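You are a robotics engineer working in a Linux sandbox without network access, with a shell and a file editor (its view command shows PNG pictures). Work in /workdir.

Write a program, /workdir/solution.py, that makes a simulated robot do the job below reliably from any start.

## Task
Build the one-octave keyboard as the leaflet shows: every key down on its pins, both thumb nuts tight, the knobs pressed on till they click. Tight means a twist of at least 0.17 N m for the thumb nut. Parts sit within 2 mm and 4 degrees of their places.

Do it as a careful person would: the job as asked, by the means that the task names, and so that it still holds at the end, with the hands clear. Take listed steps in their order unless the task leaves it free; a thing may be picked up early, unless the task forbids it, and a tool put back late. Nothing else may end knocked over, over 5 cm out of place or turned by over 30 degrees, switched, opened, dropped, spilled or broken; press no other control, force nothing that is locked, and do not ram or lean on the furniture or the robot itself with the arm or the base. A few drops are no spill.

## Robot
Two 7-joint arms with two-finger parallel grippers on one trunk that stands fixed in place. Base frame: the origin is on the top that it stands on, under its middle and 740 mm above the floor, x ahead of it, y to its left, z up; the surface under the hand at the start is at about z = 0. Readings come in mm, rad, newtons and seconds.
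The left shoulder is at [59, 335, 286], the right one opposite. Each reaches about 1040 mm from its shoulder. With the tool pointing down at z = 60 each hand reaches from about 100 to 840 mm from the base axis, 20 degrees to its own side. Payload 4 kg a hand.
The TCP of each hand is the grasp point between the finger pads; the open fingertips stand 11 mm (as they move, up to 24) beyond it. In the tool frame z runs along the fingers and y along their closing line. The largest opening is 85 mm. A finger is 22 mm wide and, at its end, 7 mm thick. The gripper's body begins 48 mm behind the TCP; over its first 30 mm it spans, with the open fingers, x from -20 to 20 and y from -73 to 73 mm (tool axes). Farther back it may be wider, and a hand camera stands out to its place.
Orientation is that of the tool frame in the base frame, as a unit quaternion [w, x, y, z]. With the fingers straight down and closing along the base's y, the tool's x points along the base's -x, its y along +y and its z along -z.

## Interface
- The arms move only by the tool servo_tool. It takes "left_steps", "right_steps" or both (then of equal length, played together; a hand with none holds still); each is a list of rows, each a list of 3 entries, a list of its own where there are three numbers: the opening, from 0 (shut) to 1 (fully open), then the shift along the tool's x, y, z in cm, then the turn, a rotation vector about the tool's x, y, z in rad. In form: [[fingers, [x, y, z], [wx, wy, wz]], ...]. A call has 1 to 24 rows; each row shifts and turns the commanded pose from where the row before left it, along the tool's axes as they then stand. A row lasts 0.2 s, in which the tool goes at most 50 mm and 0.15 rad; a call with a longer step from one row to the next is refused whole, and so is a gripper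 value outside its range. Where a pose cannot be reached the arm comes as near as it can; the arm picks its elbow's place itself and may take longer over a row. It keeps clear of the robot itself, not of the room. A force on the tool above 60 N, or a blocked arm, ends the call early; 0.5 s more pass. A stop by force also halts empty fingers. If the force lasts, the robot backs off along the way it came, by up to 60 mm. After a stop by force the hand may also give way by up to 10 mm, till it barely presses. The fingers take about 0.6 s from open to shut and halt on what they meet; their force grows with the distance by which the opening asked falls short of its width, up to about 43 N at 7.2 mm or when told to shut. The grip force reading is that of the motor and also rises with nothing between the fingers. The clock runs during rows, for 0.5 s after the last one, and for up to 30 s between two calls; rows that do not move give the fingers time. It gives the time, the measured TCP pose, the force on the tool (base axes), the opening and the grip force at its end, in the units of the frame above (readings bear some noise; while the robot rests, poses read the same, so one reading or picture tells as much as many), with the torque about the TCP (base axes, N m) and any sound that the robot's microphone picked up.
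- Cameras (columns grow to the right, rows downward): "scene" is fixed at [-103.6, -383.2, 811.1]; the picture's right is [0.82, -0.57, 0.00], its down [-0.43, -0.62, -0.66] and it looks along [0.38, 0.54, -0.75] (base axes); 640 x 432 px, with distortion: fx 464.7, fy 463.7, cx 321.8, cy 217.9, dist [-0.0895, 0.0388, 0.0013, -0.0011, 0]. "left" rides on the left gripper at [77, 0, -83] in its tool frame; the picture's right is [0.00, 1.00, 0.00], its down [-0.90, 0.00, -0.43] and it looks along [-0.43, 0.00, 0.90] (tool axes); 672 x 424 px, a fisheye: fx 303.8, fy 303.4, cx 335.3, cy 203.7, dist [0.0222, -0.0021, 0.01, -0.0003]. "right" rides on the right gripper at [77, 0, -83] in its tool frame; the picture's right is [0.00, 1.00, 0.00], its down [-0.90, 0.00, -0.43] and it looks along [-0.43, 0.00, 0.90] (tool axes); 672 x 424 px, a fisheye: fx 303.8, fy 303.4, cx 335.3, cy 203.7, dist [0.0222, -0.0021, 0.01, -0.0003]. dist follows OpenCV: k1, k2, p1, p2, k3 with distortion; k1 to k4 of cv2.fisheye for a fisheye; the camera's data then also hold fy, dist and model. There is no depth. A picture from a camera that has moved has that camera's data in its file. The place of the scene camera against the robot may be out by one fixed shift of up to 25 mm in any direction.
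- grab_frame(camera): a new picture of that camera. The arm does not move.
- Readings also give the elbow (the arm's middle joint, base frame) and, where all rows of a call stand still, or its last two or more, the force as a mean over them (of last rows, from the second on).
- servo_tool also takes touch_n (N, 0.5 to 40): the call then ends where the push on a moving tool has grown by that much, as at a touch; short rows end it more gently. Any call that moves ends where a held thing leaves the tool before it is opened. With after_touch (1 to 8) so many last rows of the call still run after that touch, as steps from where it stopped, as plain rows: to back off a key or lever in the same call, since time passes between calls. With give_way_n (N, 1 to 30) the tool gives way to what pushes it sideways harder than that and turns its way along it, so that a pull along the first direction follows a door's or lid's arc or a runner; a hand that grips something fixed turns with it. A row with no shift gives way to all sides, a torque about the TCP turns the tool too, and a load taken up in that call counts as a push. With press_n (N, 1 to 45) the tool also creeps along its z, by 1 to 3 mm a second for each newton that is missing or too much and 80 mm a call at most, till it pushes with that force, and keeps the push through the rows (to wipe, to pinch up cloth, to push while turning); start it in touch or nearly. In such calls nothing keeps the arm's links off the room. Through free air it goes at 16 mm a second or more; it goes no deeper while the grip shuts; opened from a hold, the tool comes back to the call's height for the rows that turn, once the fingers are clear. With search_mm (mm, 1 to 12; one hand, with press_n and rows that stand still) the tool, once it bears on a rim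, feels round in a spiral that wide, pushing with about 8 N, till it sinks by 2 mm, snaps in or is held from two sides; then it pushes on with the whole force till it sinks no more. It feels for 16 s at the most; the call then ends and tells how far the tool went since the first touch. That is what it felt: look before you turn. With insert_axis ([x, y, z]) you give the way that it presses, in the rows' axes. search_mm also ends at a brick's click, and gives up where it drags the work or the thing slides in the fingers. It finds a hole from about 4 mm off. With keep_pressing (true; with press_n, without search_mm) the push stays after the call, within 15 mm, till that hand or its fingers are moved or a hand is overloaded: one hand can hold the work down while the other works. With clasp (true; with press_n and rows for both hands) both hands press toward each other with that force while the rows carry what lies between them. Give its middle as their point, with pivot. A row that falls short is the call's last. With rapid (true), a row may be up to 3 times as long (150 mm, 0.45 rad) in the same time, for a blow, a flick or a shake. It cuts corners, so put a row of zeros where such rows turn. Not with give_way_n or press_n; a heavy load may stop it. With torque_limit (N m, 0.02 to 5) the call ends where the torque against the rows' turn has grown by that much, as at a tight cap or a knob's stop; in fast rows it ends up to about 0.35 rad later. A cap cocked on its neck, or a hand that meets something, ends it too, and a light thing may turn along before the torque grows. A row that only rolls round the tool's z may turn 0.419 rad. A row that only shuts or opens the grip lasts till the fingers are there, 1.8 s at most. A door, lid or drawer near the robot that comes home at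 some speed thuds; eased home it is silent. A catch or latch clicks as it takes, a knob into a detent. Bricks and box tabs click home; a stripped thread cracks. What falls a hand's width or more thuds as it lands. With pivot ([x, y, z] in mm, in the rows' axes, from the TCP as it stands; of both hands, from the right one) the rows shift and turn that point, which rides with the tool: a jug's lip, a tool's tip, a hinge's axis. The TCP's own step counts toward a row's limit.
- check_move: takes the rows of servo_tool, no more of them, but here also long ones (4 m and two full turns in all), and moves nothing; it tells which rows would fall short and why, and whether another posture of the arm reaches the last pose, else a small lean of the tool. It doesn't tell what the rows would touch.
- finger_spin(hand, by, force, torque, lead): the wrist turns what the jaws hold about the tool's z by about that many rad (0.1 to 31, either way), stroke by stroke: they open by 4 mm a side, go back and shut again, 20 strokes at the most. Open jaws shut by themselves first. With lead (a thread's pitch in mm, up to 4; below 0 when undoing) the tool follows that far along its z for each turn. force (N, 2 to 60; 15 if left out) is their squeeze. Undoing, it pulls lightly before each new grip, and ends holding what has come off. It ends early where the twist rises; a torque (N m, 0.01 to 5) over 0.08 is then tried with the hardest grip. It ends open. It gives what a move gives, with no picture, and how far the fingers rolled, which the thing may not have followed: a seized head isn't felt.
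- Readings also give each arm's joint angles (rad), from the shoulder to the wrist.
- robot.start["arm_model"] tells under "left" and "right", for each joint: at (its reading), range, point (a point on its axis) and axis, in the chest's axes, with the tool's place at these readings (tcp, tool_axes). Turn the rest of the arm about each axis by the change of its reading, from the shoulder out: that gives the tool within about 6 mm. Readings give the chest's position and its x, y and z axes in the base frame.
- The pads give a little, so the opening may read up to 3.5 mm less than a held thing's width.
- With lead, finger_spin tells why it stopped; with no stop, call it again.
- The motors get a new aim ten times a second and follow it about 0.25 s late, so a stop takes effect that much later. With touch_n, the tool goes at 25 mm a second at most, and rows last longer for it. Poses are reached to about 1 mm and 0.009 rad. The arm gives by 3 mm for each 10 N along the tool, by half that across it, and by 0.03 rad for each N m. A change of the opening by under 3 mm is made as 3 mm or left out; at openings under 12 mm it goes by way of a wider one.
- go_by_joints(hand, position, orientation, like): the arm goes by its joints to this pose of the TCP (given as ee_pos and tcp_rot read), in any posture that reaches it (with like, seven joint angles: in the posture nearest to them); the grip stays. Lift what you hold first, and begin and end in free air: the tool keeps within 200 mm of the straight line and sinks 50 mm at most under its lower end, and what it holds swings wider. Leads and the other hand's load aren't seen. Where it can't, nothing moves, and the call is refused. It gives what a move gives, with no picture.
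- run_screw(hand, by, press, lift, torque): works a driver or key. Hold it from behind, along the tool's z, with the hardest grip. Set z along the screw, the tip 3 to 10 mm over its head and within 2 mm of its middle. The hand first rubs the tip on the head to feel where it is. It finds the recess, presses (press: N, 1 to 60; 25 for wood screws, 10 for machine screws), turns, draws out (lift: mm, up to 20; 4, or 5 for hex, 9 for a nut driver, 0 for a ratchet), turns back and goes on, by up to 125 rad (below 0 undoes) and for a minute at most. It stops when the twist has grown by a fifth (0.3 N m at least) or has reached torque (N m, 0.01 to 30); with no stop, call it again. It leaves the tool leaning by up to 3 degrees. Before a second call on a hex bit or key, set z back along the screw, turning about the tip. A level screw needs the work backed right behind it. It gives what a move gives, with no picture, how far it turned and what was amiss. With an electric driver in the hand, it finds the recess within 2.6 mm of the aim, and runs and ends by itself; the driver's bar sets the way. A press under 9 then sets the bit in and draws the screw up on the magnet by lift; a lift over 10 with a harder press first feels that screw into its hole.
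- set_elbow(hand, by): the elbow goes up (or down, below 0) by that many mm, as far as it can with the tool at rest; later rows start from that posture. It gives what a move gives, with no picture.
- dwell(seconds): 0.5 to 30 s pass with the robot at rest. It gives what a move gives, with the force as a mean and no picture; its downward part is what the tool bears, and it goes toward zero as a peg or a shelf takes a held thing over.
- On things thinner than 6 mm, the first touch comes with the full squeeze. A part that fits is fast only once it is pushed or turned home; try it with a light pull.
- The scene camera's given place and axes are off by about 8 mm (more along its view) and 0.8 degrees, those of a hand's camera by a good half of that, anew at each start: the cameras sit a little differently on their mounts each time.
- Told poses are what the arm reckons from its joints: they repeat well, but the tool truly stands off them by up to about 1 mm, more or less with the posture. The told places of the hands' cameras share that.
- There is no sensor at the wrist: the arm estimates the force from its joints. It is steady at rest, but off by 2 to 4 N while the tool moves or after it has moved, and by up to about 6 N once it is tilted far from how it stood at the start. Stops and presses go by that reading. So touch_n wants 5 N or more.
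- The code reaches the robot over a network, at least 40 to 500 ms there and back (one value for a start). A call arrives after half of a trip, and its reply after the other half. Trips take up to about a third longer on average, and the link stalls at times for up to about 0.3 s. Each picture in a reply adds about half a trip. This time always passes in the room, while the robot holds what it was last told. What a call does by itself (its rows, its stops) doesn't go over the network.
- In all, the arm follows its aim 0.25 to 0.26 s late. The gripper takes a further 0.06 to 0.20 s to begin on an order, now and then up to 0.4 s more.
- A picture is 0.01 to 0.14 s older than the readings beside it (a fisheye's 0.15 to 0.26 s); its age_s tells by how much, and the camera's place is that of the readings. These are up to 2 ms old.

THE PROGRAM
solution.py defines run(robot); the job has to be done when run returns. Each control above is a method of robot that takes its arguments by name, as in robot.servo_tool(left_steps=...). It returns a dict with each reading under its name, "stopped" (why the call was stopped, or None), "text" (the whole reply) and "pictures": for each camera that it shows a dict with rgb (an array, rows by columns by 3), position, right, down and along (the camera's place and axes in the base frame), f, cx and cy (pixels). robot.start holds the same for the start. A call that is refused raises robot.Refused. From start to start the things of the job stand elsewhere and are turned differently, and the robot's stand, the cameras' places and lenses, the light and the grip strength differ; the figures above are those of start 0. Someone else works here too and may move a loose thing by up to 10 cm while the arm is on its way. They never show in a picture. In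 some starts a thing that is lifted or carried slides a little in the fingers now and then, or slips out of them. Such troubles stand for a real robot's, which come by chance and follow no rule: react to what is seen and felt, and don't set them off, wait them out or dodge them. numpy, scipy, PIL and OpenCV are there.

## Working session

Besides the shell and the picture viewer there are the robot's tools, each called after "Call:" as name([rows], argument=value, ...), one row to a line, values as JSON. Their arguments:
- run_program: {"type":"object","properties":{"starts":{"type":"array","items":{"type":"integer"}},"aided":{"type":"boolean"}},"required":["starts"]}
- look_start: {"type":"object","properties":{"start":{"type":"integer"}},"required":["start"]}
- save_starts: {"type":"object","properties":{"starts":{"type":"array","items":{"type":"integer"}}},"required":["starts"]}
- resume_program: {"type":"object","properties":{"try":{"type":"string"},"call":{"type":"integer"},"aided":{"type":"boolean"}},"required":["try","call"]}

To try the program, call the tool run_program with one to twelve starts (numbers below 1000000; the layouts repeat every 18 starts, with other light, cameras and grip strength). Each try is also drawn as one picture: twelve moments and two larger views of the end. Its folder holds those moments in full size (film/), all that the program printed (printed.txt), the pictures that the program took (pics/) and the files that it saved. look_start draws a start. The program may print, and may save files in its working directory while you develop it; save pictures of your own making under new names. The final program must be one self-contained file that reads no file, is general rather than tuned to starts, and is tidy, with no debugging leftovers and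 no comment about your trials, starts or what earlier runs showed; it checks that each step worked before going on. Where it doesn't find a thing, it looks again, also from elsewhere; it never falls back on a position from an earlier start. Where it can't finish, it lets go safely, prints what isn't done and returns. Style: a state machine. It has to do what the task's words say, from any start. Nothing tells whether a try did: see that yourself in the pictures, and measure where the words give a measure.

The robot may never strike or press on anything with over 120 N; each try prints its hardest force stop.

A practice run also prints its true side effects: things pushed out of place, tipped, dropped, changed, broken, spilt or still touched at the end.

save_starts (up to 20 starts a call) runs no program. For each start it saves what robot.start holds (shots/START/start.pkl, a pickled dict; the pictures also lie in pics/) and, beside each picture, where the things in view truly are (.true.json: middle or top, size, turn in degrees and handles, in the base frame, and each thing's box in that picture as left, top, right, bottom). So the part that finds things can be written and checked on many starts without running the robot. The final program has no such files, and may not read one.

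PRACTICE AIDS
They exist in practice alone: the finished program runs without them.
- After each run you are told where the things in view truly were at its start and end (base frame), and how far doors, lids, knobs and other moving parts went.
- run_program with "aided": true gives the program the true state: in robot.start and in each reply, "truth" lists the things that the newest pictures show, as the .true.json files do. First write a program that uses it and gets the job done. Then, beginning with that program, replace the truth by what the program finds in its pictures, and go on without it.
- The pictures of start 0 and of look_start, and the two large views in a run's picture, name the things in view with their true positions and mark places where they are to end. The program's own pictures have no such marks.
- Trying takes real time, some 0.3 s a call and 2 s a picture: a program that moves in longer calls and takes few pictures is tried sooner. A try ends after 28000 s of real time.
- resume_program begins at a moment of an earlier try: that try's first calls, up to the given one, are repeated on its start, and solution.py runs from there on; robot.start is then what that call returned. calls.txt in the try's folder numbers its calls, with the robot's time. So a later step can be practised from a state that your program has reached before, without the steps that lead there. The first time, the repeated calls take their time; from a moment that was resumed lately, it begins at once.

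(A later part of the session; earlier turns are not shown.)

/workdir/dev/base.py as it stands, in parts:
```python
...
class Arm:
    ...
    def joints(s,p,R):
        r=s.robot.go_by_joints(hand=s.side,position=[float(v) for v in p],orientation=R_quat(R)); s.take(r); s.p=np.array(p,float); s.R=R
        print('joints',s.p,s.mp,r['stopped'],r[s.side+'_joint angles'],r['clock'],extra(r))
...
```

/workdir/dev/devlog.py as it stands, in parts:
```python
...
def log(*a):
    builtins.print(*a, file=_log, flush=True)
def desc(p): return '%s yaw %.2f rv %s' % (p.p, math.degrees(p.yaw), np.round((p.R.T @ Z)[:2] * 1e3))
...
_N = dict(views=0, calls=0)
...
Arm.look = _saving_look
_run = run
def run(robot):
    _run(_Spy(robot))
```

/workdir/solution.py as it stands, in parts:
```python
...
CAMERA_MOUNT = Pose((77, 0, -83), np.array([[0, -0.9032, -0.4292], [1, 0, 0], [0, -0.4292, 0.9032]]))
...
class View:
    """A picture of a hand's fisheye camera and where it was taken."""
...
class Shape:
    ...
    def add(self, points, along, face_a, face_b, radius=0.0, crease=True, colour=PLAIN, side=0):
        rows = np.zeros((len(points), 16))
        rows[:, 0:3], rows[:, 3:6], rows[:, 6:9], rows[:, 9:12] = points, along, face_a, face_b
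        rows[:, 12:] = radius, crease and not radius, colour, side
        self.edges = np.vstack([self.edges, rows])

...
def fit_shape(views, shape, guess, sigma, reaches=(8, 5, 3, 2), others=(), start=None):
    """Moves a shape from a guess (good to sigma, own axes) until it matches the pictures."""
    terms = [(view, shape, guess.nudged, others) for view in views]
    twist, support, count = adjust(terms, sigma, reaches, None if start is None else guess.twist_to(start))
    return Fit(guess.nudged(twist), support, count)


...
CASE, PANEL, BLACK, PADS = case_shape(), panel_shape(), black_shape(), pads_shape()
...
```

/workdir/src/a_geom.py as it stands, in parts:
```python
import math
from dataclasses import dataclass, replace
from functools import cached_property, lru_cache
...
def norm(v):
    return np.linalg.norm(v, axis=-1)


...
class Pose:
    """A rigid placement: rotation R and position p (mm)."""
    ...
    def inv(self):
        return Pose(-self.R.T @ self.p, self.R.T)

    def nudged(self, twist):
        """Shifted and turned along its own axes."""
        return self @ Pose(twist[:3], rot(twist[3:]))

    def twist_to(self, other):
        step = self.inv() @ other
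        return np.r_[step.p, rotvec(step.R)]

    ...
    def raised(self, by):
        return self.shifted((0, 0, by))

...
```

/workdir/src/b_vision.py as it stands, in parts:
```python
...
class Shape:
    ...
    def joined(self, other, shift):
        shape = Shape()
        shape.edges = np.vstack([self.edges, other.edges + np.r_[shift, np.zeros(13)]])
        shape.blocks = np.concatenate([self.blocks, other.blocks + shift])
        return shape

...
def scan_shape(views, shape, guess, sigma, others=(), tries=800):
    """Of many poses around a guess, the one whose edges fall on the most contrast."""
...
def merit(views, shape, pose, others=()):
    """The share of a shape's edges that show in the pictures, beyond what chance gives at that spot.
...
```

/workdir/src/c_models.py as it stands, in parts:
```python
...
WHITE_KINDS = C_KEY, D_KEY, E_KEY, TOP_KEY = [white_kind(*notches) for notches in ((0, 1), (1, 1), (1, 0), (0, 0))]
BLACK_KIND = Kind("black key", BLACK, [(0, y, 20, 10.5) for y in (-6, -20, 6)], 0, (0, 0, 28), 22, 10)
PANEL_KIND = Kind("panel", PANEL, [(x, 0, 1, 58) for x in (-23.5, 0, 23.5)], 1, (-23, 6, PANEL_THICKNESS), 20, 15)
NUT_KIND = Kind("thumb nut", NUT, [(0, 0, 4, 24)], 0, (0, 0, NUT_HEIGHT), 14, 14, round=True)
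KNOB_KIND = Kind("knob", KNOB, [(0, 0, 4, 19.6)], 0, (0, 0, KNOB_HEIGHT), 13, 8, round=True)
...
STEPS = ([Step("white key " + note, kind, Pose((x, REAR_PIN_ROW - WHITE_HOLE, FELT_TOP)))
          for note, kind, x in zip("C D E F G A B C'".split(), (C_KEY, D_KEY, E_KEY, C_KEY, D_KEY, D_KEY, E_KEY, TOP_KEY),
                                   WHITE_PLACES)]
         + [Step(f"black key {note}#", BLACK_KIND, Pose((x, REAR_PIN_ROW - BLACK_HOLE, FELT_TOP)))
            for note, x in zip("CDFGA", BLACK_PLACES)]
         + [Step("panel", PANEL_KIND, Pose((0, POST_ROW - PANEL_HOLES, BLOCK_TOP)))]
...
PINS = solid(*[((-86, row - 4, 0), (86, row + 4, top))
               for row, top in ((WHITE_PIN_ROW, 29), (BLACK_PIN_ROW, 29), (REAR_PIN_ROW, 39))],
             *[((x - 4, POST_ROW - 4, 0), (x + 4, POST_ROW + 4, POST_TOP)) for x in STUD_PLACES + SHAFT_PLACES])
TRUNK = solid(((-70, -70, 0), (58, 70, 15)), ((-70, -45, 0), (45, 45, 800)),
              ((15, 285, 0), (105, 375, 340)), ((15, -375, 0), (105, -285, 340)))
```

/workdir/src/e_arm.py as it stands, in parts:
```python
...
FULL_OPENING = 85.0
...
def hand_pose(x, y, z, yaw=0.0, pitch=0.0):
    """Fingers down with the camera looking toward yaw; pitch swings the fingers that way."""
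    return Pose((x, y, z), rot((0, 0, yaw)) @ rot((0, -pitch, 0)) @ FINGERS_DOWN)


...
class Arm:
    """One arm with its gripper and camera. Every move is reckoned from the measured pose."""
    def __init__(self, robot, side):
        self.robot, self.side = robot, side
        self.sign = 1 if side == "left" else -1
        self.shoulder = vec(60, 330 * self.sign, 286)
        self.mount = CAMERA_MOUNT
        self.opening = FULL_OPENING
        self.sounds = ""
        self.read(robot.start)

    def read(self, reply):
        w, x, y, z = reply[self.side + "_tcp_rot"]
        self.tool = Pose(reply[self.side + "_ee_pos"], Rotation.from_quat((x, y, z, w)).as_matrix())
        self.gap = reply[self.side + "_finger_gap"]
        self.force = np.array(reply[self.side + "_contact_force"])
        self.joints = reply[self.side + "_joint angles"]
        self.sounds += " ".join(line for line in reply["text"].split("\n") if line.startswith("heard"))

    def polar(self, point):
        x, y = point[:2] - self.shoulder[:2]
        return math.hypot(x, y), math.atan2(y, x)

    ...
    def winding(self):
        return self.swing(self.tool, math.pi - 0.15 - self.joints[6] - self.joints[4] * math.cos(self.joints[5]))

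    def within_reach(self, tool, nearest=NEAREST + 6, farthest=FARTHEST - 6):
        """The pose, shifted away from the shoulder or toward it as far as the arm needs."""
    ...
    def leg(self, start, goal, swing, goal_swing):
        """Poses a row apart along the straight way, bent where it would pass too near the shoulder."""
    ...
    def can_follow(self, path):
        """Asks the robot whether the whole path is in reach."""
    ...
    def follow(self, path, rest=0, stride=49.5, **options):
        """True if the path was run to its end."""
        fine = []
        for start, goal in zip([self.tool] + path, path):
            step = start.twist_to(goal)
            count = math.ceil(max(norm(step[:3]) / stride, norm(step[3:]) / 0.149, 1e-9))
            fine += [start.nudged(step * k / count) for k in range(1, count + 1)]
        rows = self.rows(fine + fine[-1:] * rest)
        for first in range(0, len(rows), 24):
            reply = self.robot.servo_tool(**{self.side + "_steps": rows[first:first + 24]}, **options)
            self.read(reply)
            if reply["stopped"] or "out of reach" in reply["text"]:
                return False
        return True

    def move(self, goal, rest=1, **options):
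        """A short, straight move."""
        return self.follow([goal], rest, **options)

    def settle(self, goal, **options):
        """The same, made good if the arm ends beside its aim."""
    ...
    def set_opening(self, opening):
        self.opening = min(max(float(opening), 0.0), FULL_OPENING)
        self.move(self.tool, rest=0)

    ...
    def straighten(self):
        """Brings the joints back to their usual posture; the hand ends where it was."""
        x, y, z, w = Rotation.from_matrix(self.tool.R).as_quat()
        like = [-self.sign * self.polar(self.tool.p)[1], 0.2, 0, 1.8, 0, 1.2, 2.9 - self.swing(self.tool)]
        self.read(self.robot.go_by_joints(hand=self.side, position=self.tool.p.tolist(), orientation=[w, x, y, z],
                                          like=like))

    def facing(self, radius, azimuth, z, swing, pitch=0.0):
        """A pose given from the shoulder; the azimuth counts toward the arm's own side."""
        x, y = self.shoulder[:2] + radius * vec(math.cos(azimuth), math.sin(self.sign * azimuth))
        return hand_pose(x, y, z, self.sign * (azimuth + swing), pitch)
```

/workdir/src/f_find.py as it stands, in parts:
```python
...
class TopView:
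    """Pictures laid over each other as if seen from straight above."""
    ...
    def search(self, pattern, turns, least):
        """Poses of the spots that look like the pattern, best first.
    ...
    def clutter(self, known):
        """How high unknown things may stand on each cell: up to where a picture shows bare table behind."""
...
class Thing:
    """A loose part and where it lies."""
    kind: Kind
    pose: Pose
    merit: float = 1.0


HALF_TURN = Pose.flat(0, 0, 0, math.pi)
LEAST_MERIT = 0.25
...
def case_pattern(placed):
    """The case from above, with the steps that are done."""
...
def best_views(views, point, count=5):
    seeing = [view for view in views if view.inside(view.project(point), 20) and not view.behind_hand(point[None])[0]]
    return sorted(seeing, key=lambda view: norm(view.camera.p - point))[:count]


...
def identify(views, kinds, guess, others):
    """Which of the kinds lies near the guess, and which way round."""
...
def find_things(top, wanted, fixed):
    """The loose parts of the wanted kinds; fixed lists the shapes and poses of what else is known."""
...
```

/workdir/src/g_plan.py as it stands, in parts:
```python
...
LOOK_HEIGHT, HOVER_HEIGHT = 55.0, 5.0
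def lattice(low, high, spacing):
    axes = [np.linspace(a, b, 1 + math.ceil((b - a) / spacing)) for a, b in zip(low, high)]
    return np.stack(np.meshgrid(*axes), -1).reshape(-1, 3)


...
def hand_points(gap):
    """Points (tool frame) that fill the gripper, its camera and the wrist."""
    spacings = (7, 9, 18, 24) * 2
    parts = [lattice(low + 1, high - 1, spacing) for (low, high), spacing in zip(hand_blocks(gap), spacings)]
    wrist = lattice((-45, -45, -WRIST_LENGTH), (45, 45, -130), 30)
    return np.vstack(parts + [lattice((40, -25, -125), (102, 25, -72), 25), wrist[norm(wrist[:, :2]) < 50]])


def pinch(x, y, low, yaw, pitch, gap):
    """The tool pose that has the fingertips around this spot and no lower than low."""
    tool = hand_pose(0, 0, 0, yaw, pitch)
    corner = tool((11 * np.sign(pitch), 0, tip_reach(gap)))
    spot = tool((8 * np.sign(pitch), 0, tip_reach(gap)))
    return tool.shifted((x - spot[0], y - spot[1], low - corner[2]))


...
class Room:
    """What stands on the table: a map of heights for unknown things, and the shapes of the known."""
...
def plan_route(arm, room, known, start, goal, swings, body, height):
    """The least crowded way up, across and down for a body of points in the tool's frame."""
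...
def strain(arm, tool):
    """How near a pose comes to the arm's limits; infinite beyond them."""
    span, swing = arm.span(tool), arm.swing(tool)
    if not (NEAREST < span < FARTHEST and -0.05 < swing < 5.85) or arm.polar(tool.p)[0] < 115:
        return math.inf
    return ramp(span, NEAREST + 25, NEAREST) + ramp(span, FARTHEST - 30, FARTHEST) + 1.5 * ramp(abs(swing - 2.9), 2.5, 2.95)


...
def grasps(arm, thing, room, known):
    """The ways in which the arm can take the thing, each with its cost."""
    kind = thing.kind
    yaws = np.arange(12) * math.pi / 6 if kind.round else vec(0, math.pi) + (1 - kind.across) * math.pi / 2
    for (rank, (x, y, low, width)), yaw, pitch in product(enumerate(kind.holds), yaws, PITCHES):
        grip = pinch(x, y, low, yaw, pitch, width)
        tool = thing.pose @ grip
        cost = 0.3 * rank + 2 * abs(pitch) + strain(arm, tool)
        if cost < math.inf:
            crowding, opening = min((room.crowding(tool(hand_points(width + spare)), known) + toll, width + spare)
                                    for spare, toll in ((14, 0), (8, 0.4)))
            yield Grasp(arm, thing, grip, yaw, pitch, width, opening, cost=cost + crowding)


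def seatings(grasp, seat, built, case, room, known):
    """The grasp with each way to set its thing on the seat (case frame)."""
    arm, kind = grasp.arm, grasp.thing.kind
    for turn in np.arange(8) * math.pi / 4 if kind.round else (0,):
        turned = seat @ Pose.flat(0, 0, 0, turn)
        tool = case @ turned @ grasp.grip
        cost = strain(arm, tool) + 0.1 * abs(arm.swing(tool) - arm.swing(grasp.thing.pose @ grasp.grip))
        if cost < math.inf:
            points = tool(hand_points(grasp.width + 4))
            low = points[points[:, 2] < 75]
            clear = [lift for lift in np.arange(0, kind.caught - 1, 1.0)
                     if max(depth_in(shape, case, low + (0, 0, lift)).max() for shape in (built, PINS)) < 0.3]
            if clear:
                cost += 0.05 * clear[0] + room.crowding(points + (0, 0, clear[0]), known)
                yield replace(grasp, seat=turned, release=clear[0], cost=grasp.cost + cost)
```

```bash
cd /workdir; python - <<'E'
s=open('src/g_plan.py').read()
s=s.replace("cost = 0.3 * rank + 2 * abs(pitch) + strain(arm, tool)","cost = 0.3 * rank + (30 if kind is PANEL_KIND else 4) * abs(pitch) + strain(arm, tool)")
s=s.replace('''    arm, kind = grasp.arm, grasp.thing.kind
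    for turn in np.arange(8) * math.pi / 4 if kind.round else (0,):''','''    arm, kind = grasp.arm, grasp.thing.kind
    if kind is NUT_KIND and grasp.pitch:
        return
    for turn in np.arange(8) * math.pi / 4 if kind.round else (0,):''')
s+='''

def cargo_points(kind, held, gap):
    """The hand with what it holds."""
    return np.vstack([hand_points(gap)] + [held(lattice(low, high, 12)) for low, high in kind.shape.blocks])
'''
open('src/g_plan.py','w').write(s)
E
cat > src/h_job.py <<'E'


# ---------------------------------------------------------------- the job

SURVEY_HEIGHT, TRAVEL_HEIGHT, CARRY_HEIGHT = 300.0, 125.0, 48.0
SURVEY_STOPS = [(290, -1.15, 0.5), (470, -0.75, 0.6), (400, -0.15, 0.5), (420, 0.45, 0.4), (300, 1.0, 0.4)]
CASE_STOPS = [(1.0, 147), (2.6, 117), (4.2, 147)]
TOUCH, NUT_TORQUE = 9, 0.25
MOST_SETBACKS = 6


def note(*words):
    pass


class Job:
    """The state machine: each state does its work, checks it and returns the next state."""

    def __init__(self, robot):
        self.robot = robot
        self.arms = [Arm(robot, "left"), Arm(robot, "right")]
        self.parked = set()
        self.room, self.things, self.views = Room(), [], []
        self.case, self.built, self.done = None, CASE, []
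        self.grasp = self.held = self.path = None
        self.setbacks = self.surveys = self.tries = 0

    # ---- helpers

    @property
    def step(self):
        return STEPS[len(self.done)]

    @property
    def arm(self):
        return self.grasp.arm

    def loose(self, but=None):
        return [(thing.kind.shape, thing.pose) for thing in self.things if thing is not but]

    def known(self, but=None):
        case = [] if self.case is None else [(self.built, self.case), (PINS, self.case)]
        return self.loose(but) + case + [(TRUNK, Pose())]

    def setback(self, reason, state):
        print(f"{self.step.name}: {reason}")
        self.setbacks += 1
        return state if self.setbacks <= MOST_SETBACKS else self.finish

    def route(self, arm, goal, height, body=None, but=None):
        """A path for the arm that it can follow, or None."""
        body = hand_points(arm.opening) if body is None else body
        swing = arm.swing(goal)
        for goal_swing in (swing, swing + (2 * math.pi if swing < 2.9 else -2 * math.pi)):
            if -1.5 < goal_swing < 7.3:
                path = plan_route(arm, self.room, self.known(but), arm.tool, goal, (arm.winding(), goal_swing), body, height)
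                if arm.can_follow(path):
                    return path

    def travel(self, arm, goal, height):
        path = self.route(arm, goal, height)
        self.parked.discard(arm)
        return path is not None and arm.follow(path, rest=2)

    def park(self, arm):
        if arm not in self.parked:
            swings = sorted((0.6, 1.8, 2.9, 4.0, 5.2), key=lambda swing: abs(swing - arm.winding()))
            if any(self.travel(arm, arm.facing(340, 1.2, SURVEY_HEIGHT, swing), 220) for swing in swings):
                if arm.joints[1] < -0.1 or abs(arm.joints[2]) > 0.9:
                    arm.straighten()
            self.parked.add(arm)

    def use(self, arm):
        """Gets the other arm out of the way."""
        self.park(self.arms[arm is self.arms[0]])

    def view_case(self, arm):
        self.use(arm)
        arm.opening, views = FULL_OPENING, []
        for swing, z in CASE_STOPS:
            yaw = arm.polar(self.case.p)[1] + arm.sign * swing
            goal = hand_pose(self.case.p[0] + 37 * math.cos(yaw), self.case.p[1] + 37 * math.sin(yaw), z, yaw)
            if self.travel(arm, arm.within_reach(goal), 200 if norm(goal.p - arm.tool.p) > 150 else 0):
                views.append(arm.look())
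        return views

    def back_off(self, by=60):
        self.arm.move(self.arm.within_reach(self.arm.tool.raised(by)))

    def lost_grip(self):
        return self.arm.gap < self.grasp.width - 4

    # ---- states that find things

    def start(self):
        for arm in self.arms[::-1]:
            if arm.joints[1] < -0.1 or abs(arm.joints[2]) > 1.1:
                self.park(arm)
        return self.survey

    def survey(self):
        self.views = []
        shift = (0, 0.2, -0.2)[self.surveys % 3]
        self.surveys += 1
        for arm in self.arms:
            self.use(arm)
            arm.opening = FULL_OPENING
            for radius, azimuth, swing in SURVEY_STOPS[::arm.sign]:
                if self.travel(arm, arm.facing(radius, azimuth + shift, SURVEY_HEIGHT, swing, -0.25), SURVEY_HEIGHT):
                    self.views.append((arm, arm.look()))
        return self.calibrate if self.case is None else self.take_stock

    def calibrate(self):
        hits = TopView([view for _, view in self.views]).search(case_pattern([]), 120, 0.2)
        for self.case in hits[:2]:
            for arm in self.arms[::-1]:
                views = self.view_case(arm)
                mount, case, support = calibrate(views, self.case) if len(views) > 1 else (None, None, 0)
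                note(arm.side, "calibrated", support, case, mount)
                if support > 0.65:
                    arm.mount, arm.calibrated, self.case = mount, True, case
                    self.views += [(arm, view) for view in views]
            if any(arm.calibrated for arm in self.arms):
                return self.take_stock
        self.case = None
        return self.setback("the case is not to be seen", self.survey)

    def take_stock(self):
        top = TopView([View(view.picture, view.tool, arm.mount, view.gap) for arm, view in self.views if arm.calibrated])
        views = best_views(top.views, self.case.p)
        if merit(views, self.built, self.case) < LEAST_MERIT:
            guesses = [self.case] + top.search(case_pattern(self.done), 120, 0.2)[:3]
            fits = [fit_shape(best_views(top.views, guess.p) or views, self.built, guess, (5, 5, 0.5, 0.001, 0.001, 0.04))
                    for guess in guesses]
            self.case = max(fits, key=lambda fit: fit.support).pose
            note("case found again", self.case, [fit.support for fit in fits])
        fixed = [(self.built, self.case)]
        self.things = find_things(top, [step.kind for step in STEPS[len(self.done):]], fixed)
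        self.room = Room(top.clutter(fixed + self.loose()))
        note("things", self.things)
        return self.choose

    # ---- states that fetch a part

    def options(self):
        """The ways to do the next step, cheapest first."""
        options = []
        for thing in self.things:
            if thing.kind is self.step.kind:
                ways = [grasp for arm in self.arms if arm.calibrated
                        for grasp in grasps(arm, thing, self.room, self.known(thing))]
                for grasp in sorted(ways, key=lambda way: way.cost)[:24]:
                    grasp.cost += 0.5 * (grasp.arm in self.parked)
                    seated = seatings(grasp, self.step.seat, self.built, self.case, self.room, self.loose(thing))
                    options += sorted(seated, key=lambda way: way.cost)[:2]
        return sorted(options, key=lambda way: way.cost)

    def choose(self):
        if len(self.done) == len(STEPS):
            return self.inspect
        if not any(thing.kind is self.step.kind for thing in self.things):
            return self.setback("not to be seen", self.survey)
        for grasp in self.options()[:14]:
            arm, thing = grasp.arm, grasp.thing
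            self.use(arm)
            take, put = thing.pose @ grasp.grip, self.case @ grasp.seat @ grasp.grip
            look, hover = arm.within_reach(take.raised(LOOK_HEIGHT)), put.raised(thing.kind.entry + HOVER_HEIGHT)
            arm.opening = grasp.opening
            self.path = self.route(arm, look, TRAVEL_HEIGHT, but=thing)
            onward = arm.leg(look, hover, arm.swing(take), arm.swing(put))
            if self.path and arm.can_follow(self.path + [take, look] + onward + [put]):
                self.grasp = grasp
                note("chosen", self.step.name, grasp)
                return self.approach
        for arm in self.arms:
            self.park(arm)
            arm.straighten()
        return self.setback("out of reach", self.survey)

    def approach(self):
        thing = self.grasp.thing
        self.parked.discard(self.arm)
        if not self.arm.follow(self.path, rest=2):
            self.back_off()
            return self.setback("the way to it was blocked", self.survey)
        kinds = WHITE_KINDS if thing.kind in WHITE_KINDS else [thing.kind]
        seen = identify([self.arm.look()], kinds, thing.pose, self.loose(thing) + [(self.built, self.case)])
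        change = thing.pose.twist_to(seen.pose)
        note("seen", seen, change)
        if seen.merit < LEAST_MERIT:
            return self.setback("no longer where it was", self.survey)
        same = seen.kind is thing.kind and norm(change[:3]) < 5 and norm(change[3:]) < 0.1
        thing.kind, thing.pose = seen.kind, seen.pose
        return self.grip if same else self.setback("not as it was seen before", self.choose)

    def grip(self):
        arm, grasp = self.arm, self.grasp
        tool = grasp.thing.pose @ grasp.grip
        if not (arm.move(tool.raised(20), touch_n=TOUCH) and arm.move(tool.raised(3), touch_n=TOUCH)
                and arm.settle(tool, touch_n=TOUCH)):
            self.back_off()
            grasp.thing.shunned.append(grasp.grip)
            return self.setback("something is in the way of the fingers", self.choose)
        arm.set_opening(0)
        if abs(arm.gap - grasp.width) > 2.5:
            arm.set_opening(max(grasp.opening, arm.gap + 6))
            self.back_off()
            return self.setback("the fingers did not get it", self.survey)
        self.held = grasp.grip.nudged(tool.twist_to(arm.tool) * (1, 0, 1, 0, 1, 0)).inv()
        self.things.remove(grasp.thing)
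        self.tries = 0
        return self.carry

    def over_seat(self, height):
        return (self.case @ self.grasp.seat).raised(height) @ self.held.inv()

    def carry(self):
        arm, kind = self.arm, self.step.kind
        hover = self.over_seat(kind.entry + HOVER_HEIGHT)
        height = max(CARRY_HEIGHT + self.grasp.grip.p[2], hover.p[2] + 6, arm.tool.p[2] + 35)
        path = self.route(arm, hover.raised(6), height, cargo_points(kind, self.held, self.grasp.width))
        arrived = path is not None and arm.follow(path) and arm.move(hover, rest=2, touch_n=TOUCH)
        if self.lost_grip():
            return self.dropped
        return self.align if arrived else self.setback("could not be brought to its place", self.put_back)

    def put_back(self):
        arm, grasp = self.arm, self.grasp
        tool = grasp.thing.pose @ self.held.inv()
        path = self.route(arm, tool.raised(25), arm.tool.p[2] + 25, cargo_points(grasp.thing.kind, self.held, grasp.width))
        if path:
            arm.follow(path)
            arm.move(tool, touch_n=TOUCH)
        arm.set_opening(grasp.opening)
        self.back_off()
        self.held = None
        return self.survey

    def dropped(self):
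        self.held = None
        self.back_off()
        return self.setback("it slipped from the fingers", self.survey)

    # ---- states that fit a part

    def align(self):
        arm, kind = self.arm, self.step.kind
        view = arm.look()
        guess = arm.tool @ self.held
        fit = fit_held(view, kind, guess, arm.tool)
        quality = merit([view], kind.shape, fit.pose)
        case = fit_shape([view], self.built, self.case, (1.5, 1.5, 0.4, 0.001, 0.001, 0.006), (5, 3, 2, 2),
                         [(kind.shape, fit.pose)])
        note("held", guess.twist_to(fit.pose), fit.support, quality, "case", self.case.twist_to(case.pose), case.support, case.count)
        if fit.support < 0.4 or case.support < 0.4:
            return self.setback("cannot be seen over its place", self.put_back)
        self.held = arm.tool.inv() @ fit.pose
        self.case = case.pose
        return self.insert

    def insert(self):
        arm, grasp, kind = self.arm, self.grasp, self.step.kind
        arm.settle(self.over_seat(kind.entry + 2), touch_n=TOUCH)
        if kind.entry - kind.caught > 8:
            free = arm.move(self.over_seat(kind.caught + 4), touch_n=TOUCH)
        else:
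            free = True
        if free:
            arm.move(self.over_seat(grasp.release), touch_n=TOUCH, stride=3)
        left = arm.tool.p[2] - self.over_seat(0).p[2]
        note("inserted", left, self.over_seat(left).twist_to(arm.tool), arm.force)
        if self.lost_grip():
            return self.dropped
        if kind is NUT_KIND:
            return self.tighten
        if left < kind.caught:
            return self.release
        arm.move(self.over_seat(kind.entry + HOVER_HEIGHT), rest=2)
        self.tries += 1
        return self.align if self.tries < 4 else self.setback("does not go on its pins", self.put_back)

    def release(self):
        arm, grasp, kind = self.arm, self.grasp, self.step.kind
        arm.set_opening(grasp.width + (8 if kind.round else 4.5))
        self.held = None
        return self.press

    def press(self):
        arm, grasp, kind = self.arm, self.grasp, self.step.kind
        tool = self.case @ grasp.seat @ pinch(*kind.top, grasp.yaw, grasp.pitch, 0)
        arm.move(arm.tool.raised(tool.p[2] + kind.caught + 6 - arm.tool.p[2]), rest=0)
        arm.set_opening(0)
        arm.move(tool.raised(kind.caught))
        for force in (26, 36) if kind is KNOB_KIND else (TOUCH, 18):
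            arm.move(tool.raised(-8 - force / 2), touch_n=force, stride=2.5)
            left = arm.tool.p[2] - tool.p[2]
            note("pressed", force, left, arm.force, arm.sounds)
            arm.move(tool.raised(kind.caught), rest=0)
            if ("snap" in arm.sounds) if kind is KNOB_KIND else left < 1.2:
                break
        arm.sounds = ""
        return self.check

    def tighten(self):
        arm = self.arm
        for _ in range(6):
            reply = self.robot.finger_spin(hand=arm.side, by=20, force=15, torque=NUT_TORQUE, lead=1.0)
            arm.read(reply)
            if "torque asked for" in reply["text"]:
                break
        arm.opening, self.held = arm.gap, None
        return self.check

    def check(self):
        arm, kind = self.arm, self.step.kind
        seat = self.case @ self.grasp.seat
        arm.move(arm.within_reach(arm.tool.raised((seat @ self.grasp.grip).p[2] + LOOK_HEIGHT - arm.tool.p[2])), rest=0)
        arm.opening = max(self.grasp.opening, 40)
        arm.move(arm.tool, rest=4)
        view, others = arm.look(), [(self.built, self.case)]
        tilt = 0.001 if kind.round else 0.02
        fit = fit_shape([view], kind.shape, seat, (0.5, 0.5, 3, tilt, tilt, 0.005), (6, 4, 3, 2), others)
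        note("checked", seat.twist_to(fit.pose), fit.support, merit([view], kind.shape, fit.pose, others))
        self.built = self.built.joined(kind.shape, self.step.seat.p)
        self.done.append(self.step)
        self.setbacks = 0
        return self.choose

    def inspect(self):
        self.view_case(self.arm)
        return self.finish

    def finish(self):
        if self.held is not None:
            self.put_back()
        for arm in self.arms:
            self.park(arm)
        if len(self.done) < len(STEPS):
            print("Not done:", ", ".join(step.name for step in STEPS[len(self.done):]))


def run(robot):
    state = Job(robot).start
    while state:
        state = state()
E
python - <<'E'
s=open('/workdir/src/e_arm.py').read()
s=s.replace("        self.mount = CAMERA_MOUNT\n","        self.mount, self.calibrated = CAMERA_MOUNT, False\n")
open('/workdir/src/e_arm.py','w').write(s)
s=open('/workdir/src/f_find.py').read()
s=s.replace("    merit: float = 1.0\n","    merit: float = 1.0\n    shunned: list = field(default_factory=list)     # grips that met something\n")
s+='''

def fit_held(view, kind, guess, tool):
    """Where a part is in the fingers. It can slide and turn between the pads, but not across them."""
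    closing = abs(guess.R.T @ tool.R[:, 1])

    def doubt(slide, turn):
        return np.r_[0.3 + slide * (1 - closing) * (1, 1, 0.6), 0.003 + turn * closing]
    start = scan_shape([view], kind.shape, guess, doubt(3, 0.04) * (1, 1, 1, 1, 1, 0))
    wide = fit_shape([view], kind.shape, guess, doubt(5, 0.08), (4, 3, 2, 2), start=start)
    narrow = fit_shape([view], kind.shape, guess, doubt(0.8, 0.002 if kind.round else 0.012), (5, 3, 2, 2))
    return wide if wide.support > narrow.support + 0.06 else narrow
'''
open('/workdir/src/f_find.py','w').write(s)
s=open('/workdir/src/g_plan.py').read()
s=s.replace("        if cost < math.inf:\n            crowding, opening","        cost += 8 * sum(norm(grip.twist_to(other) * (1, 1, 1, 20, 20, 20)) < 8 for other in thing.shunned)\n        if cost < math.inf:\n            crowding, opening")
open('/workdir/src/g_plan.py','w').write(s)
s=open('/workdir/src/a_geom.py').read()
s=s.replace("dataclass, replace","dataclass, field, replace")
open('/workdir/src/a_geom.py','w').write(s)
s=open('/workdir/dev/devlog.py').read()
s=s.replace('''_run = run
''','''def _fmt(a):
    if isinstance(a, Pose): return desc(a)
    if isinstance(a, Thing): return '<%s%s %s m%.2f>' % (a.kind.name, WHITE_KINDS.index(a.kind) if a.kind in WHITE_KINDS else '', desc(a.pose), a.merit)
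    if isinstance(a, Grasp): return '%s %s grip %s yaw %.2f pitch %.2f open %.0f rel %.0f cost %.2f' % (a.arm.side, _fmt(a.thing), a.grip.p, a.yaw, a.pitch, a.opening, a.release, a.cost)
    if isinstance(a, (list, tuple)): return '[' + (',\\n    ' if a and isinstance(a[0], Thing) else ', ').join(_fmt(x) for x in a) + ']'
    if isinstance(a, np.ndarray) and a.shape == (6,): return str(a * [1, 1, 1, 1e3, 1e3, 1e3])
    if isinstance(a, (float, np.floating)): return '%.2f' % a
    return str(a)
def note(*a): log('  >>', *[_fmt(x) for x in a])
def print(*a):
    log('!!', *a); builtins.print(*a)
def _dump(job, name):
    P = lambda p: None if p is None else (p.p, p.R)
    KINDS = WHITE_KINDS + [BLACK_KIND, PANEL_KIND, NUT_KIND, KNOB_KIND]
    pickle.dump(dict(case=P(job.case), held=P(job.held), done=len(job.done), mounts={a.side: CAMERA_MOUNT.twist_to(a.mount) for a in job.arms},
        things=[(KINDS.index(t.kind), *P(t.pose)) for t in job.things], seat=P(job.grasp.seat) if job.grasp else None, calls=_N['calls'], views=_N['views']), _states)
    _states.flush()
    if name == 'choose' and job.room is not _N.get('room'):
        _N['room'] = job.room; np.save('room%d.npy' % _N['calls'], job.room.heights.astype(np.uint16))
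_states = open('states.pkl', 'wb')
def _run(robot):
    job = Job(robot); state = job.start; t0 = time.time()
    while state:
        log('== %s (%d done) real %.0f cpu %.0f' % (state.__name__, len(job.done), time.time() - t0, time.process_time())); _dump(job, state.__name__)
        if len(job.done) >= STOP_AFTER and state.__name__ == 'choose': break
        state = state()
STOP_AFTER = 99
''')
open('/workdir/dev/devlog.py','w').write(s)
E
cat > dev/build.sh <<'E'
#!/bin/bash
cd /workdir; cat src/*.py dev/devlog.py "$@" > solution.py; python -c "import ast;ast.parse(open('solution.py').read())"; python -m pyflakes solution.py 2>/dev/null | grep -v redefinition | head
E
chmod +x dev/build.sh; echo "STOP_AFTER = 3" > tmp/stop.py; dev/build.sh tmp/stop.py
```

```text
(no output)
```

```bash
cd /workdir && wc -l src/*.py dev/*.py && cat dev/build.sh && cat tmp/stop.py
```

```text
    77 src/a_geom.py
   291 src/b_vision.py
   170 src/c_models.py
    22 src/d_calib.py
   162 src/e_arm.py
   222 src/f_find.py
   138 src/g_plan.py
   345 src/h_job.py
   109 dev/arm0.py
    63 dev/base.py
    35 dev/cam.py
    67 dev/devlog.py
    73 dev/dv.py
    77 dev/exp1.py
   106 dev/exp2.py
    74 dev/exp_common.py
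   108 dev/geo_fit.py
    65 dev/models_p.py
     5 dev/show.py
    21 dev/survey1.py
    44 dev/survey2.py
    18 dev/survey3.py
    29 dev/survey4.py
     7 dev/world.py
  2328 total
#!/bin/bash
cd /workdir; cat src/*.py dev/devlog.py "$@" > solution.py; python -c "import ast;ast.parse(open('solution.py').read())"; python -m pyflakes solution.py 2>/dev/null | grep -v redefinition | head
STOP_AFTER = 3
```

```bash
cd /workdir && cat src/h_job.py
```

```text
# ---------------------------------------------------------------- the job

SURVEY_HEIGHT, TRAVEL_HEIGHT, CARRY_HEIGHT = 300.0, 125.0, 48.0
SURVEY_STOPS = [(290, -1.15, 0.5), (470, -0.75, 0.6), (400, -0.15, 0.5), (420, 0.45, 0.4), (300, 1.0, 0.4)]
CASE_STOPS = [(1.0, 147), (2.6, 117), (4.2, 147)]
TOUCH, NUT_TORQUE = 9, 0.25
MOST_SETBACKS = 6


def note(*words):
    pass


class Job:
    """The state machine: each state does its work, checks it and returns the next state."""

    def __init__(self, robot):
        self.robot = robot
        self.arms = [Arm(robot, "left"), Arm(robot, "right")]
        self.parked = set()
        self.room, self.things, self.views = Room(), [], []
        self.case, self.built, self.done = None, CASE, []
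        self.grasp = self.held = self.path = None
        self.setbacks = self.surveys = self.tries = 0

    # ---- helpers

    @property
    def step(self):
        return STEPS[len(self.done)]

    @property
    def arm(self):
        return self.grasp.arm

    def loose(self, but=None):
        return [(thing.kind.shape, thing.pose) for thing in self.things if thing is not but]

    def known(self, but=None):
        case = [] if self.case is None else [(self.built, self.case), (PINS, self.case)]
        return self.loose(but) + case + [(TRUNK, Pose())]

    def setback(self, reason, state):
        print(f"{self.step.name}: {reason}")
        self.setbacks += 1
        return state if self.setbacks <= MOST_SETBACKS else self.finish

    def route(self, arm, goal, height, body=None, but=None):
        """A path for the arm that it can follow, or None."""
        body = hand_points(arm.opening) if body is None else body
        swing = arm.swing(goal)
        for goal_swing in (swing, swing + (2 * math.pi if swing < 2.9 else -2 * math.pi)):
            if -1.5 < goal_swing < 7.3:
                path = plan_route(arm, self.room, self.known(but), arm.tool, goal, (arm.winding(), goal_swing), body, height)
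                if arm.can_follow(path):
                    return path

    def travel(self, arm, goal, height):
        path = self.route(arm, goal, height)
        self.parked.discard(arm)
        return path is not None and arm.follow(path, rest=2)

    def park(self, arm):
        if arm not in self.parked:
            swings = sorted((0.6, 1.8, 2.9, 4.0, 5.2), key=lambda swing: abs(swing - arm.winding()))
            if any(self.travel(arm, arm.facing(340, 1.2, SURVEY_HEIGHT, swing), 220) for swing in swings):
                if arm.joints[1] < -0.1 or abs(arm.joints[2]) > 0.9:
                    arm.straighten()
            self.parked.add(arm)

    def use(self, arm):
        """Gets the other arm out of the way."""
        self.park(self.arms[arm is self.arms[0]])

    def view_case(self, arm):
        self.use(arm)
        arm.opening, views = FULL_OPENING, []
        for swing, z in CASE_STOPS:
            yaw = arm.polar(self.case.p)[1] + arm.sign * swing
            goal = hand_pose(self.case.p[0] + 37 * math.cos(yaw), self.case.p[1] + 37 * math.sin(yaw), z, yaw)
            if self.travel(arm, arm.within_reach(goal), 200 if norm(goal.p - arm.tool.p) > 150 else 0):
                views.append(arm.look())
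        return views

    def back_off(self, by=60):
        self.arm.move(self.arm.within_reach(self.arm.tool.raised(by)))

    def lost_grip(self):
        return self.arm.gap < self.grasp.width - 4

    # ---- states that find things

    def start(self):
        for arm in self.arms[::-1]:
            if arm.joints[1] < -0.1 or abs(arm.joints[2]) > 1.1:
                self.park(arm)
        return self.survey

    def survey(self):
        self.views = []
        shift = (0, 0.2, -0.2)[self.surveys % 3]
        self.surveys += 1
        for arm in self.arms:
            self.use(arm)
            arm.opening = FULL_OPENING
            for radius, azimuth, swing in SURVEY_STOPS[::arm.sign]:
                if self.travel(arm, arm.facing(radius, azimuth + shift, SURVEY_HEIGHT, swing, -0.25), SURVEY_HEIGHT):
                    self.views.append((arm, arm.look()))
        return self.calibrate if self.case is None else self.take_stock

    def calibrate(self):
        hits = TopView([view for _, view in self.views]).search(case_pattern([]), 120, 0.2)
        for self.case in hits[:2]:
            for arm in self.arms[::-1]:
                views = self.view_case(arm)
                mount, case, support = calibrate(views, self.case) if len(views) > 1 else (None, None, 0)
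                note(arm.side, "calibrated", support, case, mount)
                if support > 0.65:
                    arm.mount, arm.calibrated, self.case = mount, True, case
                    self.views += [(arm, view) for view in views]
            if any(arm.calibrated for arm in self.arms):
                return self.take_stock
        self.case = None
        return self.setback("the case is not to be seen", self.survey)

    def take_stock(self):
        top = TopView([View(view.picture, view.tool, arm.mount, view.gap) for arm, view in self.views if arm.calibrated])
        views = best_views(top.views, self.case.p)
        if merit(views, self.built, self.case) < LEAST_MERIT:
            guesses = [self.case] + top.search(case_pattern(self.done), 120, 0.2)[:3]
            fits = [fit_shape(best_views(top.views, guess.p) or views, self.built, guess, (5, 5, 0.5, 0.001, 0.001, 0.04))
                    for guess in guesses]
            self.case = max(fits, key=lambda fit: fit.support).pose
            note("case found again", self.case, [fit.support for fit in fits])
        fixed = [(self.built, self.case)]
        self.things = find_things(top, [step.kind for step in STEPS[len(self.done):]], fixed)
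        self.room = Room(top.clutter(fixed + self.loose()))
        note("things", self.things)
        return self.choose

    # ---- states that fetch a part

    def options(self):
        """The ways to do the next step, cheapest first."""
        options = []
        for thing in self.things:
            if thing.kind is self.step.kind:
                ways = [grasp for arm in self.arms if arm.calibrated
                        for grasp in grasps(arm, thing, self.room, self.known(thing))]
                for grasp in sorted(ways, key=lambda way: way.cost)[:24]:
                    grasp.cost += 0.5 * (grasp.arm in self.parked)
                    seated = seatings(grasp, self.step.seat, self.built, self.case, self.room, self.loose(thing))
                    options += sorted(seated, key=lambda way: way.cost)[:2]
        return sorted(options, key=lambda way: way.cost)

    def choose(self):
        if len(self.done) == len(STEPS):
            return self.inspect
        if not any(thing.kind is self.step.kind for thing in self.things):
            return self.setback("not to be seen", self.survey)
        for grasp in self.options()[:14]:
            arm, thing = grasp.arm, grasp.thing
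            self.use(arm)
            take, put = thing.pose @ grasp.grip, self.case @ grasp.seat @ grasp.grip
            look, hover = arm.within_reach(take.raised(LOOK_HEIGHT)), put.raised(thing.kind.entry + HOVER_HEIGHT)
            arm.opening = grasp.opening
            self.path = self.route(arm, look, TRAVEL_HEIGHT, but=thing)
            onward = arm.leg(look, hover, arm.swing(take), arm.swing(put))
            if self.path and arm.can_follow(self.path + [take, look] + onward + [put]):
                self.grasp = grasp
                note("chosen", self.step.name, grasp)
                return self.approach
        for arm in self.arms:
            self.park(arm)
            arm.straighten()
        return self.setback("out of reach", self.survey)

    def approach(self):
        thing = self.grasp.thing
        self.parked.discard(self.arm)
        if not self.arm.follow(self.path, rest=2):
            self.back_off()
            return self.setback("the way to it was blocked", self.survey)
        kinds = WHITE_KINDS if thing.kind in WHITE_KINDS else [thing.kind]
        seen = identify([self.arm.look()], kinds, thing.pose, self.loose(thing) + [(self.built, self.case)])
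        change = thing.pose.twist_to(seen.pose)
        note("seen", seen, change)
        if seen.merit < LEAST_MERIT:
            return self.setback("no longer where it was", self.survey)
        same = seen.kind is thing.kind and norm(change[:3]) < 5 and norm(change[3:]) < 0.1
        thing.kind, thing.pose = seen.kind, seen.pose
        return self.grip if same else self.setback("not as it was seen before", self.choose)

    def grip(self):
        arm, grasp = self.arm, self.grasp
        tool = grasp.thing.pose @ grasp.grip
        if not (arm.move(tool.raised(20), touch_n=TOUCH) and arm.move(tool.raised(3), touch_n=TOUCH)
                and arm.settle(tool, touch_n=TOUCH)):
            self.back_off()
            grasp.thing.shunned.append(grasp.grip)
            return self.setback("something is in the way of the fingers", self.choose)
        arm.set_opening(0)
        if abs(arm.gap - grasp.width) > 2.5:
            arm.set_opening(max(grasp.opening, arm.gap + 6))
            self.back_off()
            return self.setback("the fingers did not get it", self.survey)
        self.held = grasp.grip.nudged(tool.twist_to(arm.tool) * (1, 0, 1, 0, 1, 0)).inv()
        self.things.remove(grasp.thing)
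        self.tries = 0
        return self.carry

    def over_seat(self, height):
        return (self.case @ self.grasp.seat).raised(height) @ self.held.inv()

    def carry(self):
        arm, kind = self.arm, self.step.kind
        hover = self.over_seat(kind.entry + HOVER_HEIGHT)
        height = max(CARRY_HEIGHT + self.grasp.grip.p[2], hover.p[2] + 6, arm.tool.p[2] + 35)
        path = self.route(arm, hover.raised(6), height, cargo_points(kind, self.held, self.grasp.width))
        arrived = path is not None and arm.follow(path) and arm.move(hover, rest=2, touch_n=TOUCH)
        if self.lost_grip():
            return self.dropped
        return self.align if arrived else self.setback("could not be brought to its place", self.put_back)

    def put_back(self):
        arm, grasp = self.arm, self.grasp
        tool = grasp.thing.pose @ self.held.inv()
        path = self.route(arm, tool.raised(25), arm.tool.p[2] + 25, cargo_points(grasp.thing.kind, self.held, grasp.width))
        if path:
            arm.follow(path)
            arm.move(tool, touch_n=TOUCH)
        arm.set_opening(grasp.opening)
        self.back_off()
        self.held = None
        return self.survey

    def dropped(self):
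        self.held = None
        self.back_off()
        return self.setback("it slipped from the fingers", self.survey)

    # ---- states that fit a part

    def align(self):
        arm, kind = self.arm, self.step.kind
        view = arm.look()
        guess = arm.tool @ self.held
        fit = fit_held(view, kind, guess, arm.tool)
        quality = merit([view], kind.shape, fit.pose)
        case = fit_shape([view], self.built, self.case, (1.5, 1.5, 0.4, 0.001, 0.001, 0.006), (5, 3, 2, 2),
                         [(kind.shape, fit.pose)])
        note("held", guess.twist_to(fit.pose), fit.support, quality, "case", self.case.twist_to(case.pose), case.support, case.count)
        if fit.support < 0.4 or case.support < 0.4:
            return self.setback("cannot be seen over its place", self.put_back)
        self.held = arm.tool.inv() @ fit.pose
        self.case = case.pose
        return self.insert

    def insert(self):
        arm, grasp, kind = self.arm, self.grasp, self.step.kind
        arm.settle(self.over_seat(kind.entry + 2), touch_n=TOUCH)
        if kind.entry - kind.caught > 8:
            free = arm.move(self.over_seat(kind.caught + 4), touch_n=TOUCH)
        else:
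            free = True
        if free:
            arm.move(self.over_seat(grasp.release), touch_n=TOUCH, stride=3)
        left = arm.tool.p[2] - self.over_seat(0).p[2]
        note("inserted", left, self.over_seat(left).twist_to(arm.tool), arm.force)
        if self.lost_grip():
            return self.dropped
        if kind is NUT_KIND:
            return self.tighten
        if left < kind.caught:
            return self.release
        arm.move(self.over_seat(kind.entry + HOVER_HEIGHT), rest=2)
        self.tries += 1
        return self.align if self.tries < 4 else self.setback("does not go on its pins", self.put_back)

    def release(self):
        arm, grasp, kind = self.arm, self.grasp, self.step.kind
        arm.set_opening(grasp.width + (8 if kind.round else 4.5))
        self.held = None
        return self.press

    def press(self):
        arm, grasp, kind = self.arm, self.grasp, self.step.kind
        tool = self.case @ grasp.seat @ pinch(*kind.top, grasp.yaw, grasp.pitch, 0)
        arm.move(arm.tool.raised(tool.p[2] + kind.caught + 6 - arm.tool.p[2]), rest=0)
        arm.set_opening(0)
        arm.move(tool.raised(kind.caught))
        for force in (26, 36) if kind is KNOB_KIND else (TOUCH, 18):
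            arm.move(tool.raised(-8 - force / 2), touch_n=force, stride=2.5)
            left = arm.tool.p[2] - tool.p[2]
            note("pressed", force, left, arm.force, arm.sounds)
            arm.move(tool.raised(kind.caught), rest=0)
            if ("snap" in arm.sounds) if kind is KNOB_KIND else left < 1.2:
                break
        arm.sounds = ""
        return self.check

    def tighten(self):
        arm = self.arm
        for _ in range(6):
            reply = self.robot.finger_spin(hand=arm.side, by=20, force=15, torque=NUT_TORQUE, lead=1.0)
            arm.read(reply)
            if "torque asked for" in reply["text"]:
                break
        arm.opening, self.held = arm.gap, None
        return self.check

    def check(self):
        arm, kind = self.arm, self.step.kind
        seat = self.case @ self.grasp.seat
        arm.move(arm.within_reach(arm.tool.raised((seat @ self.grasp.grip).p[2] + LOOK_HEIGHT - arm.tool.p[2])), rest=0)
        arm.opening = max(self.grasp.opening, 40)
        arm.move(arm.tool, rest=4)
        view, others = arm.look(), [(self.built, self.case)]
        tilt = 0.001 if kind.round else 0.02
        fit = fit_shape([view], kind.shape, seat, (0.5, 0.5, 3, tilt, tilt, 0.005), (6, 4, 3, 2), others)
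        note("checked", seat.twist_to(fit.pose), fit.support, merit([view], kind.shape, fit.pose, others))
        self.built = self.built.joined(kind.shape, self.step.seat.p)
        self.done.append(self.step)
        self.setbacks = 0
        return self.choose

    def inspect(self):
        self.view_case(self.arm)
        return self.finish

    def finish(self):
        if self.held is not None:
            self.put_back()
        for arm in self.arms:
            self.park(arm)
        if len(self.done) < len(STEPS):
            print("Not done:", ", ".join(step.name for step in STEPS[len(self.done):]))


def run(robot):
    state = Job(robot).start
    while state:
        state = state()
```

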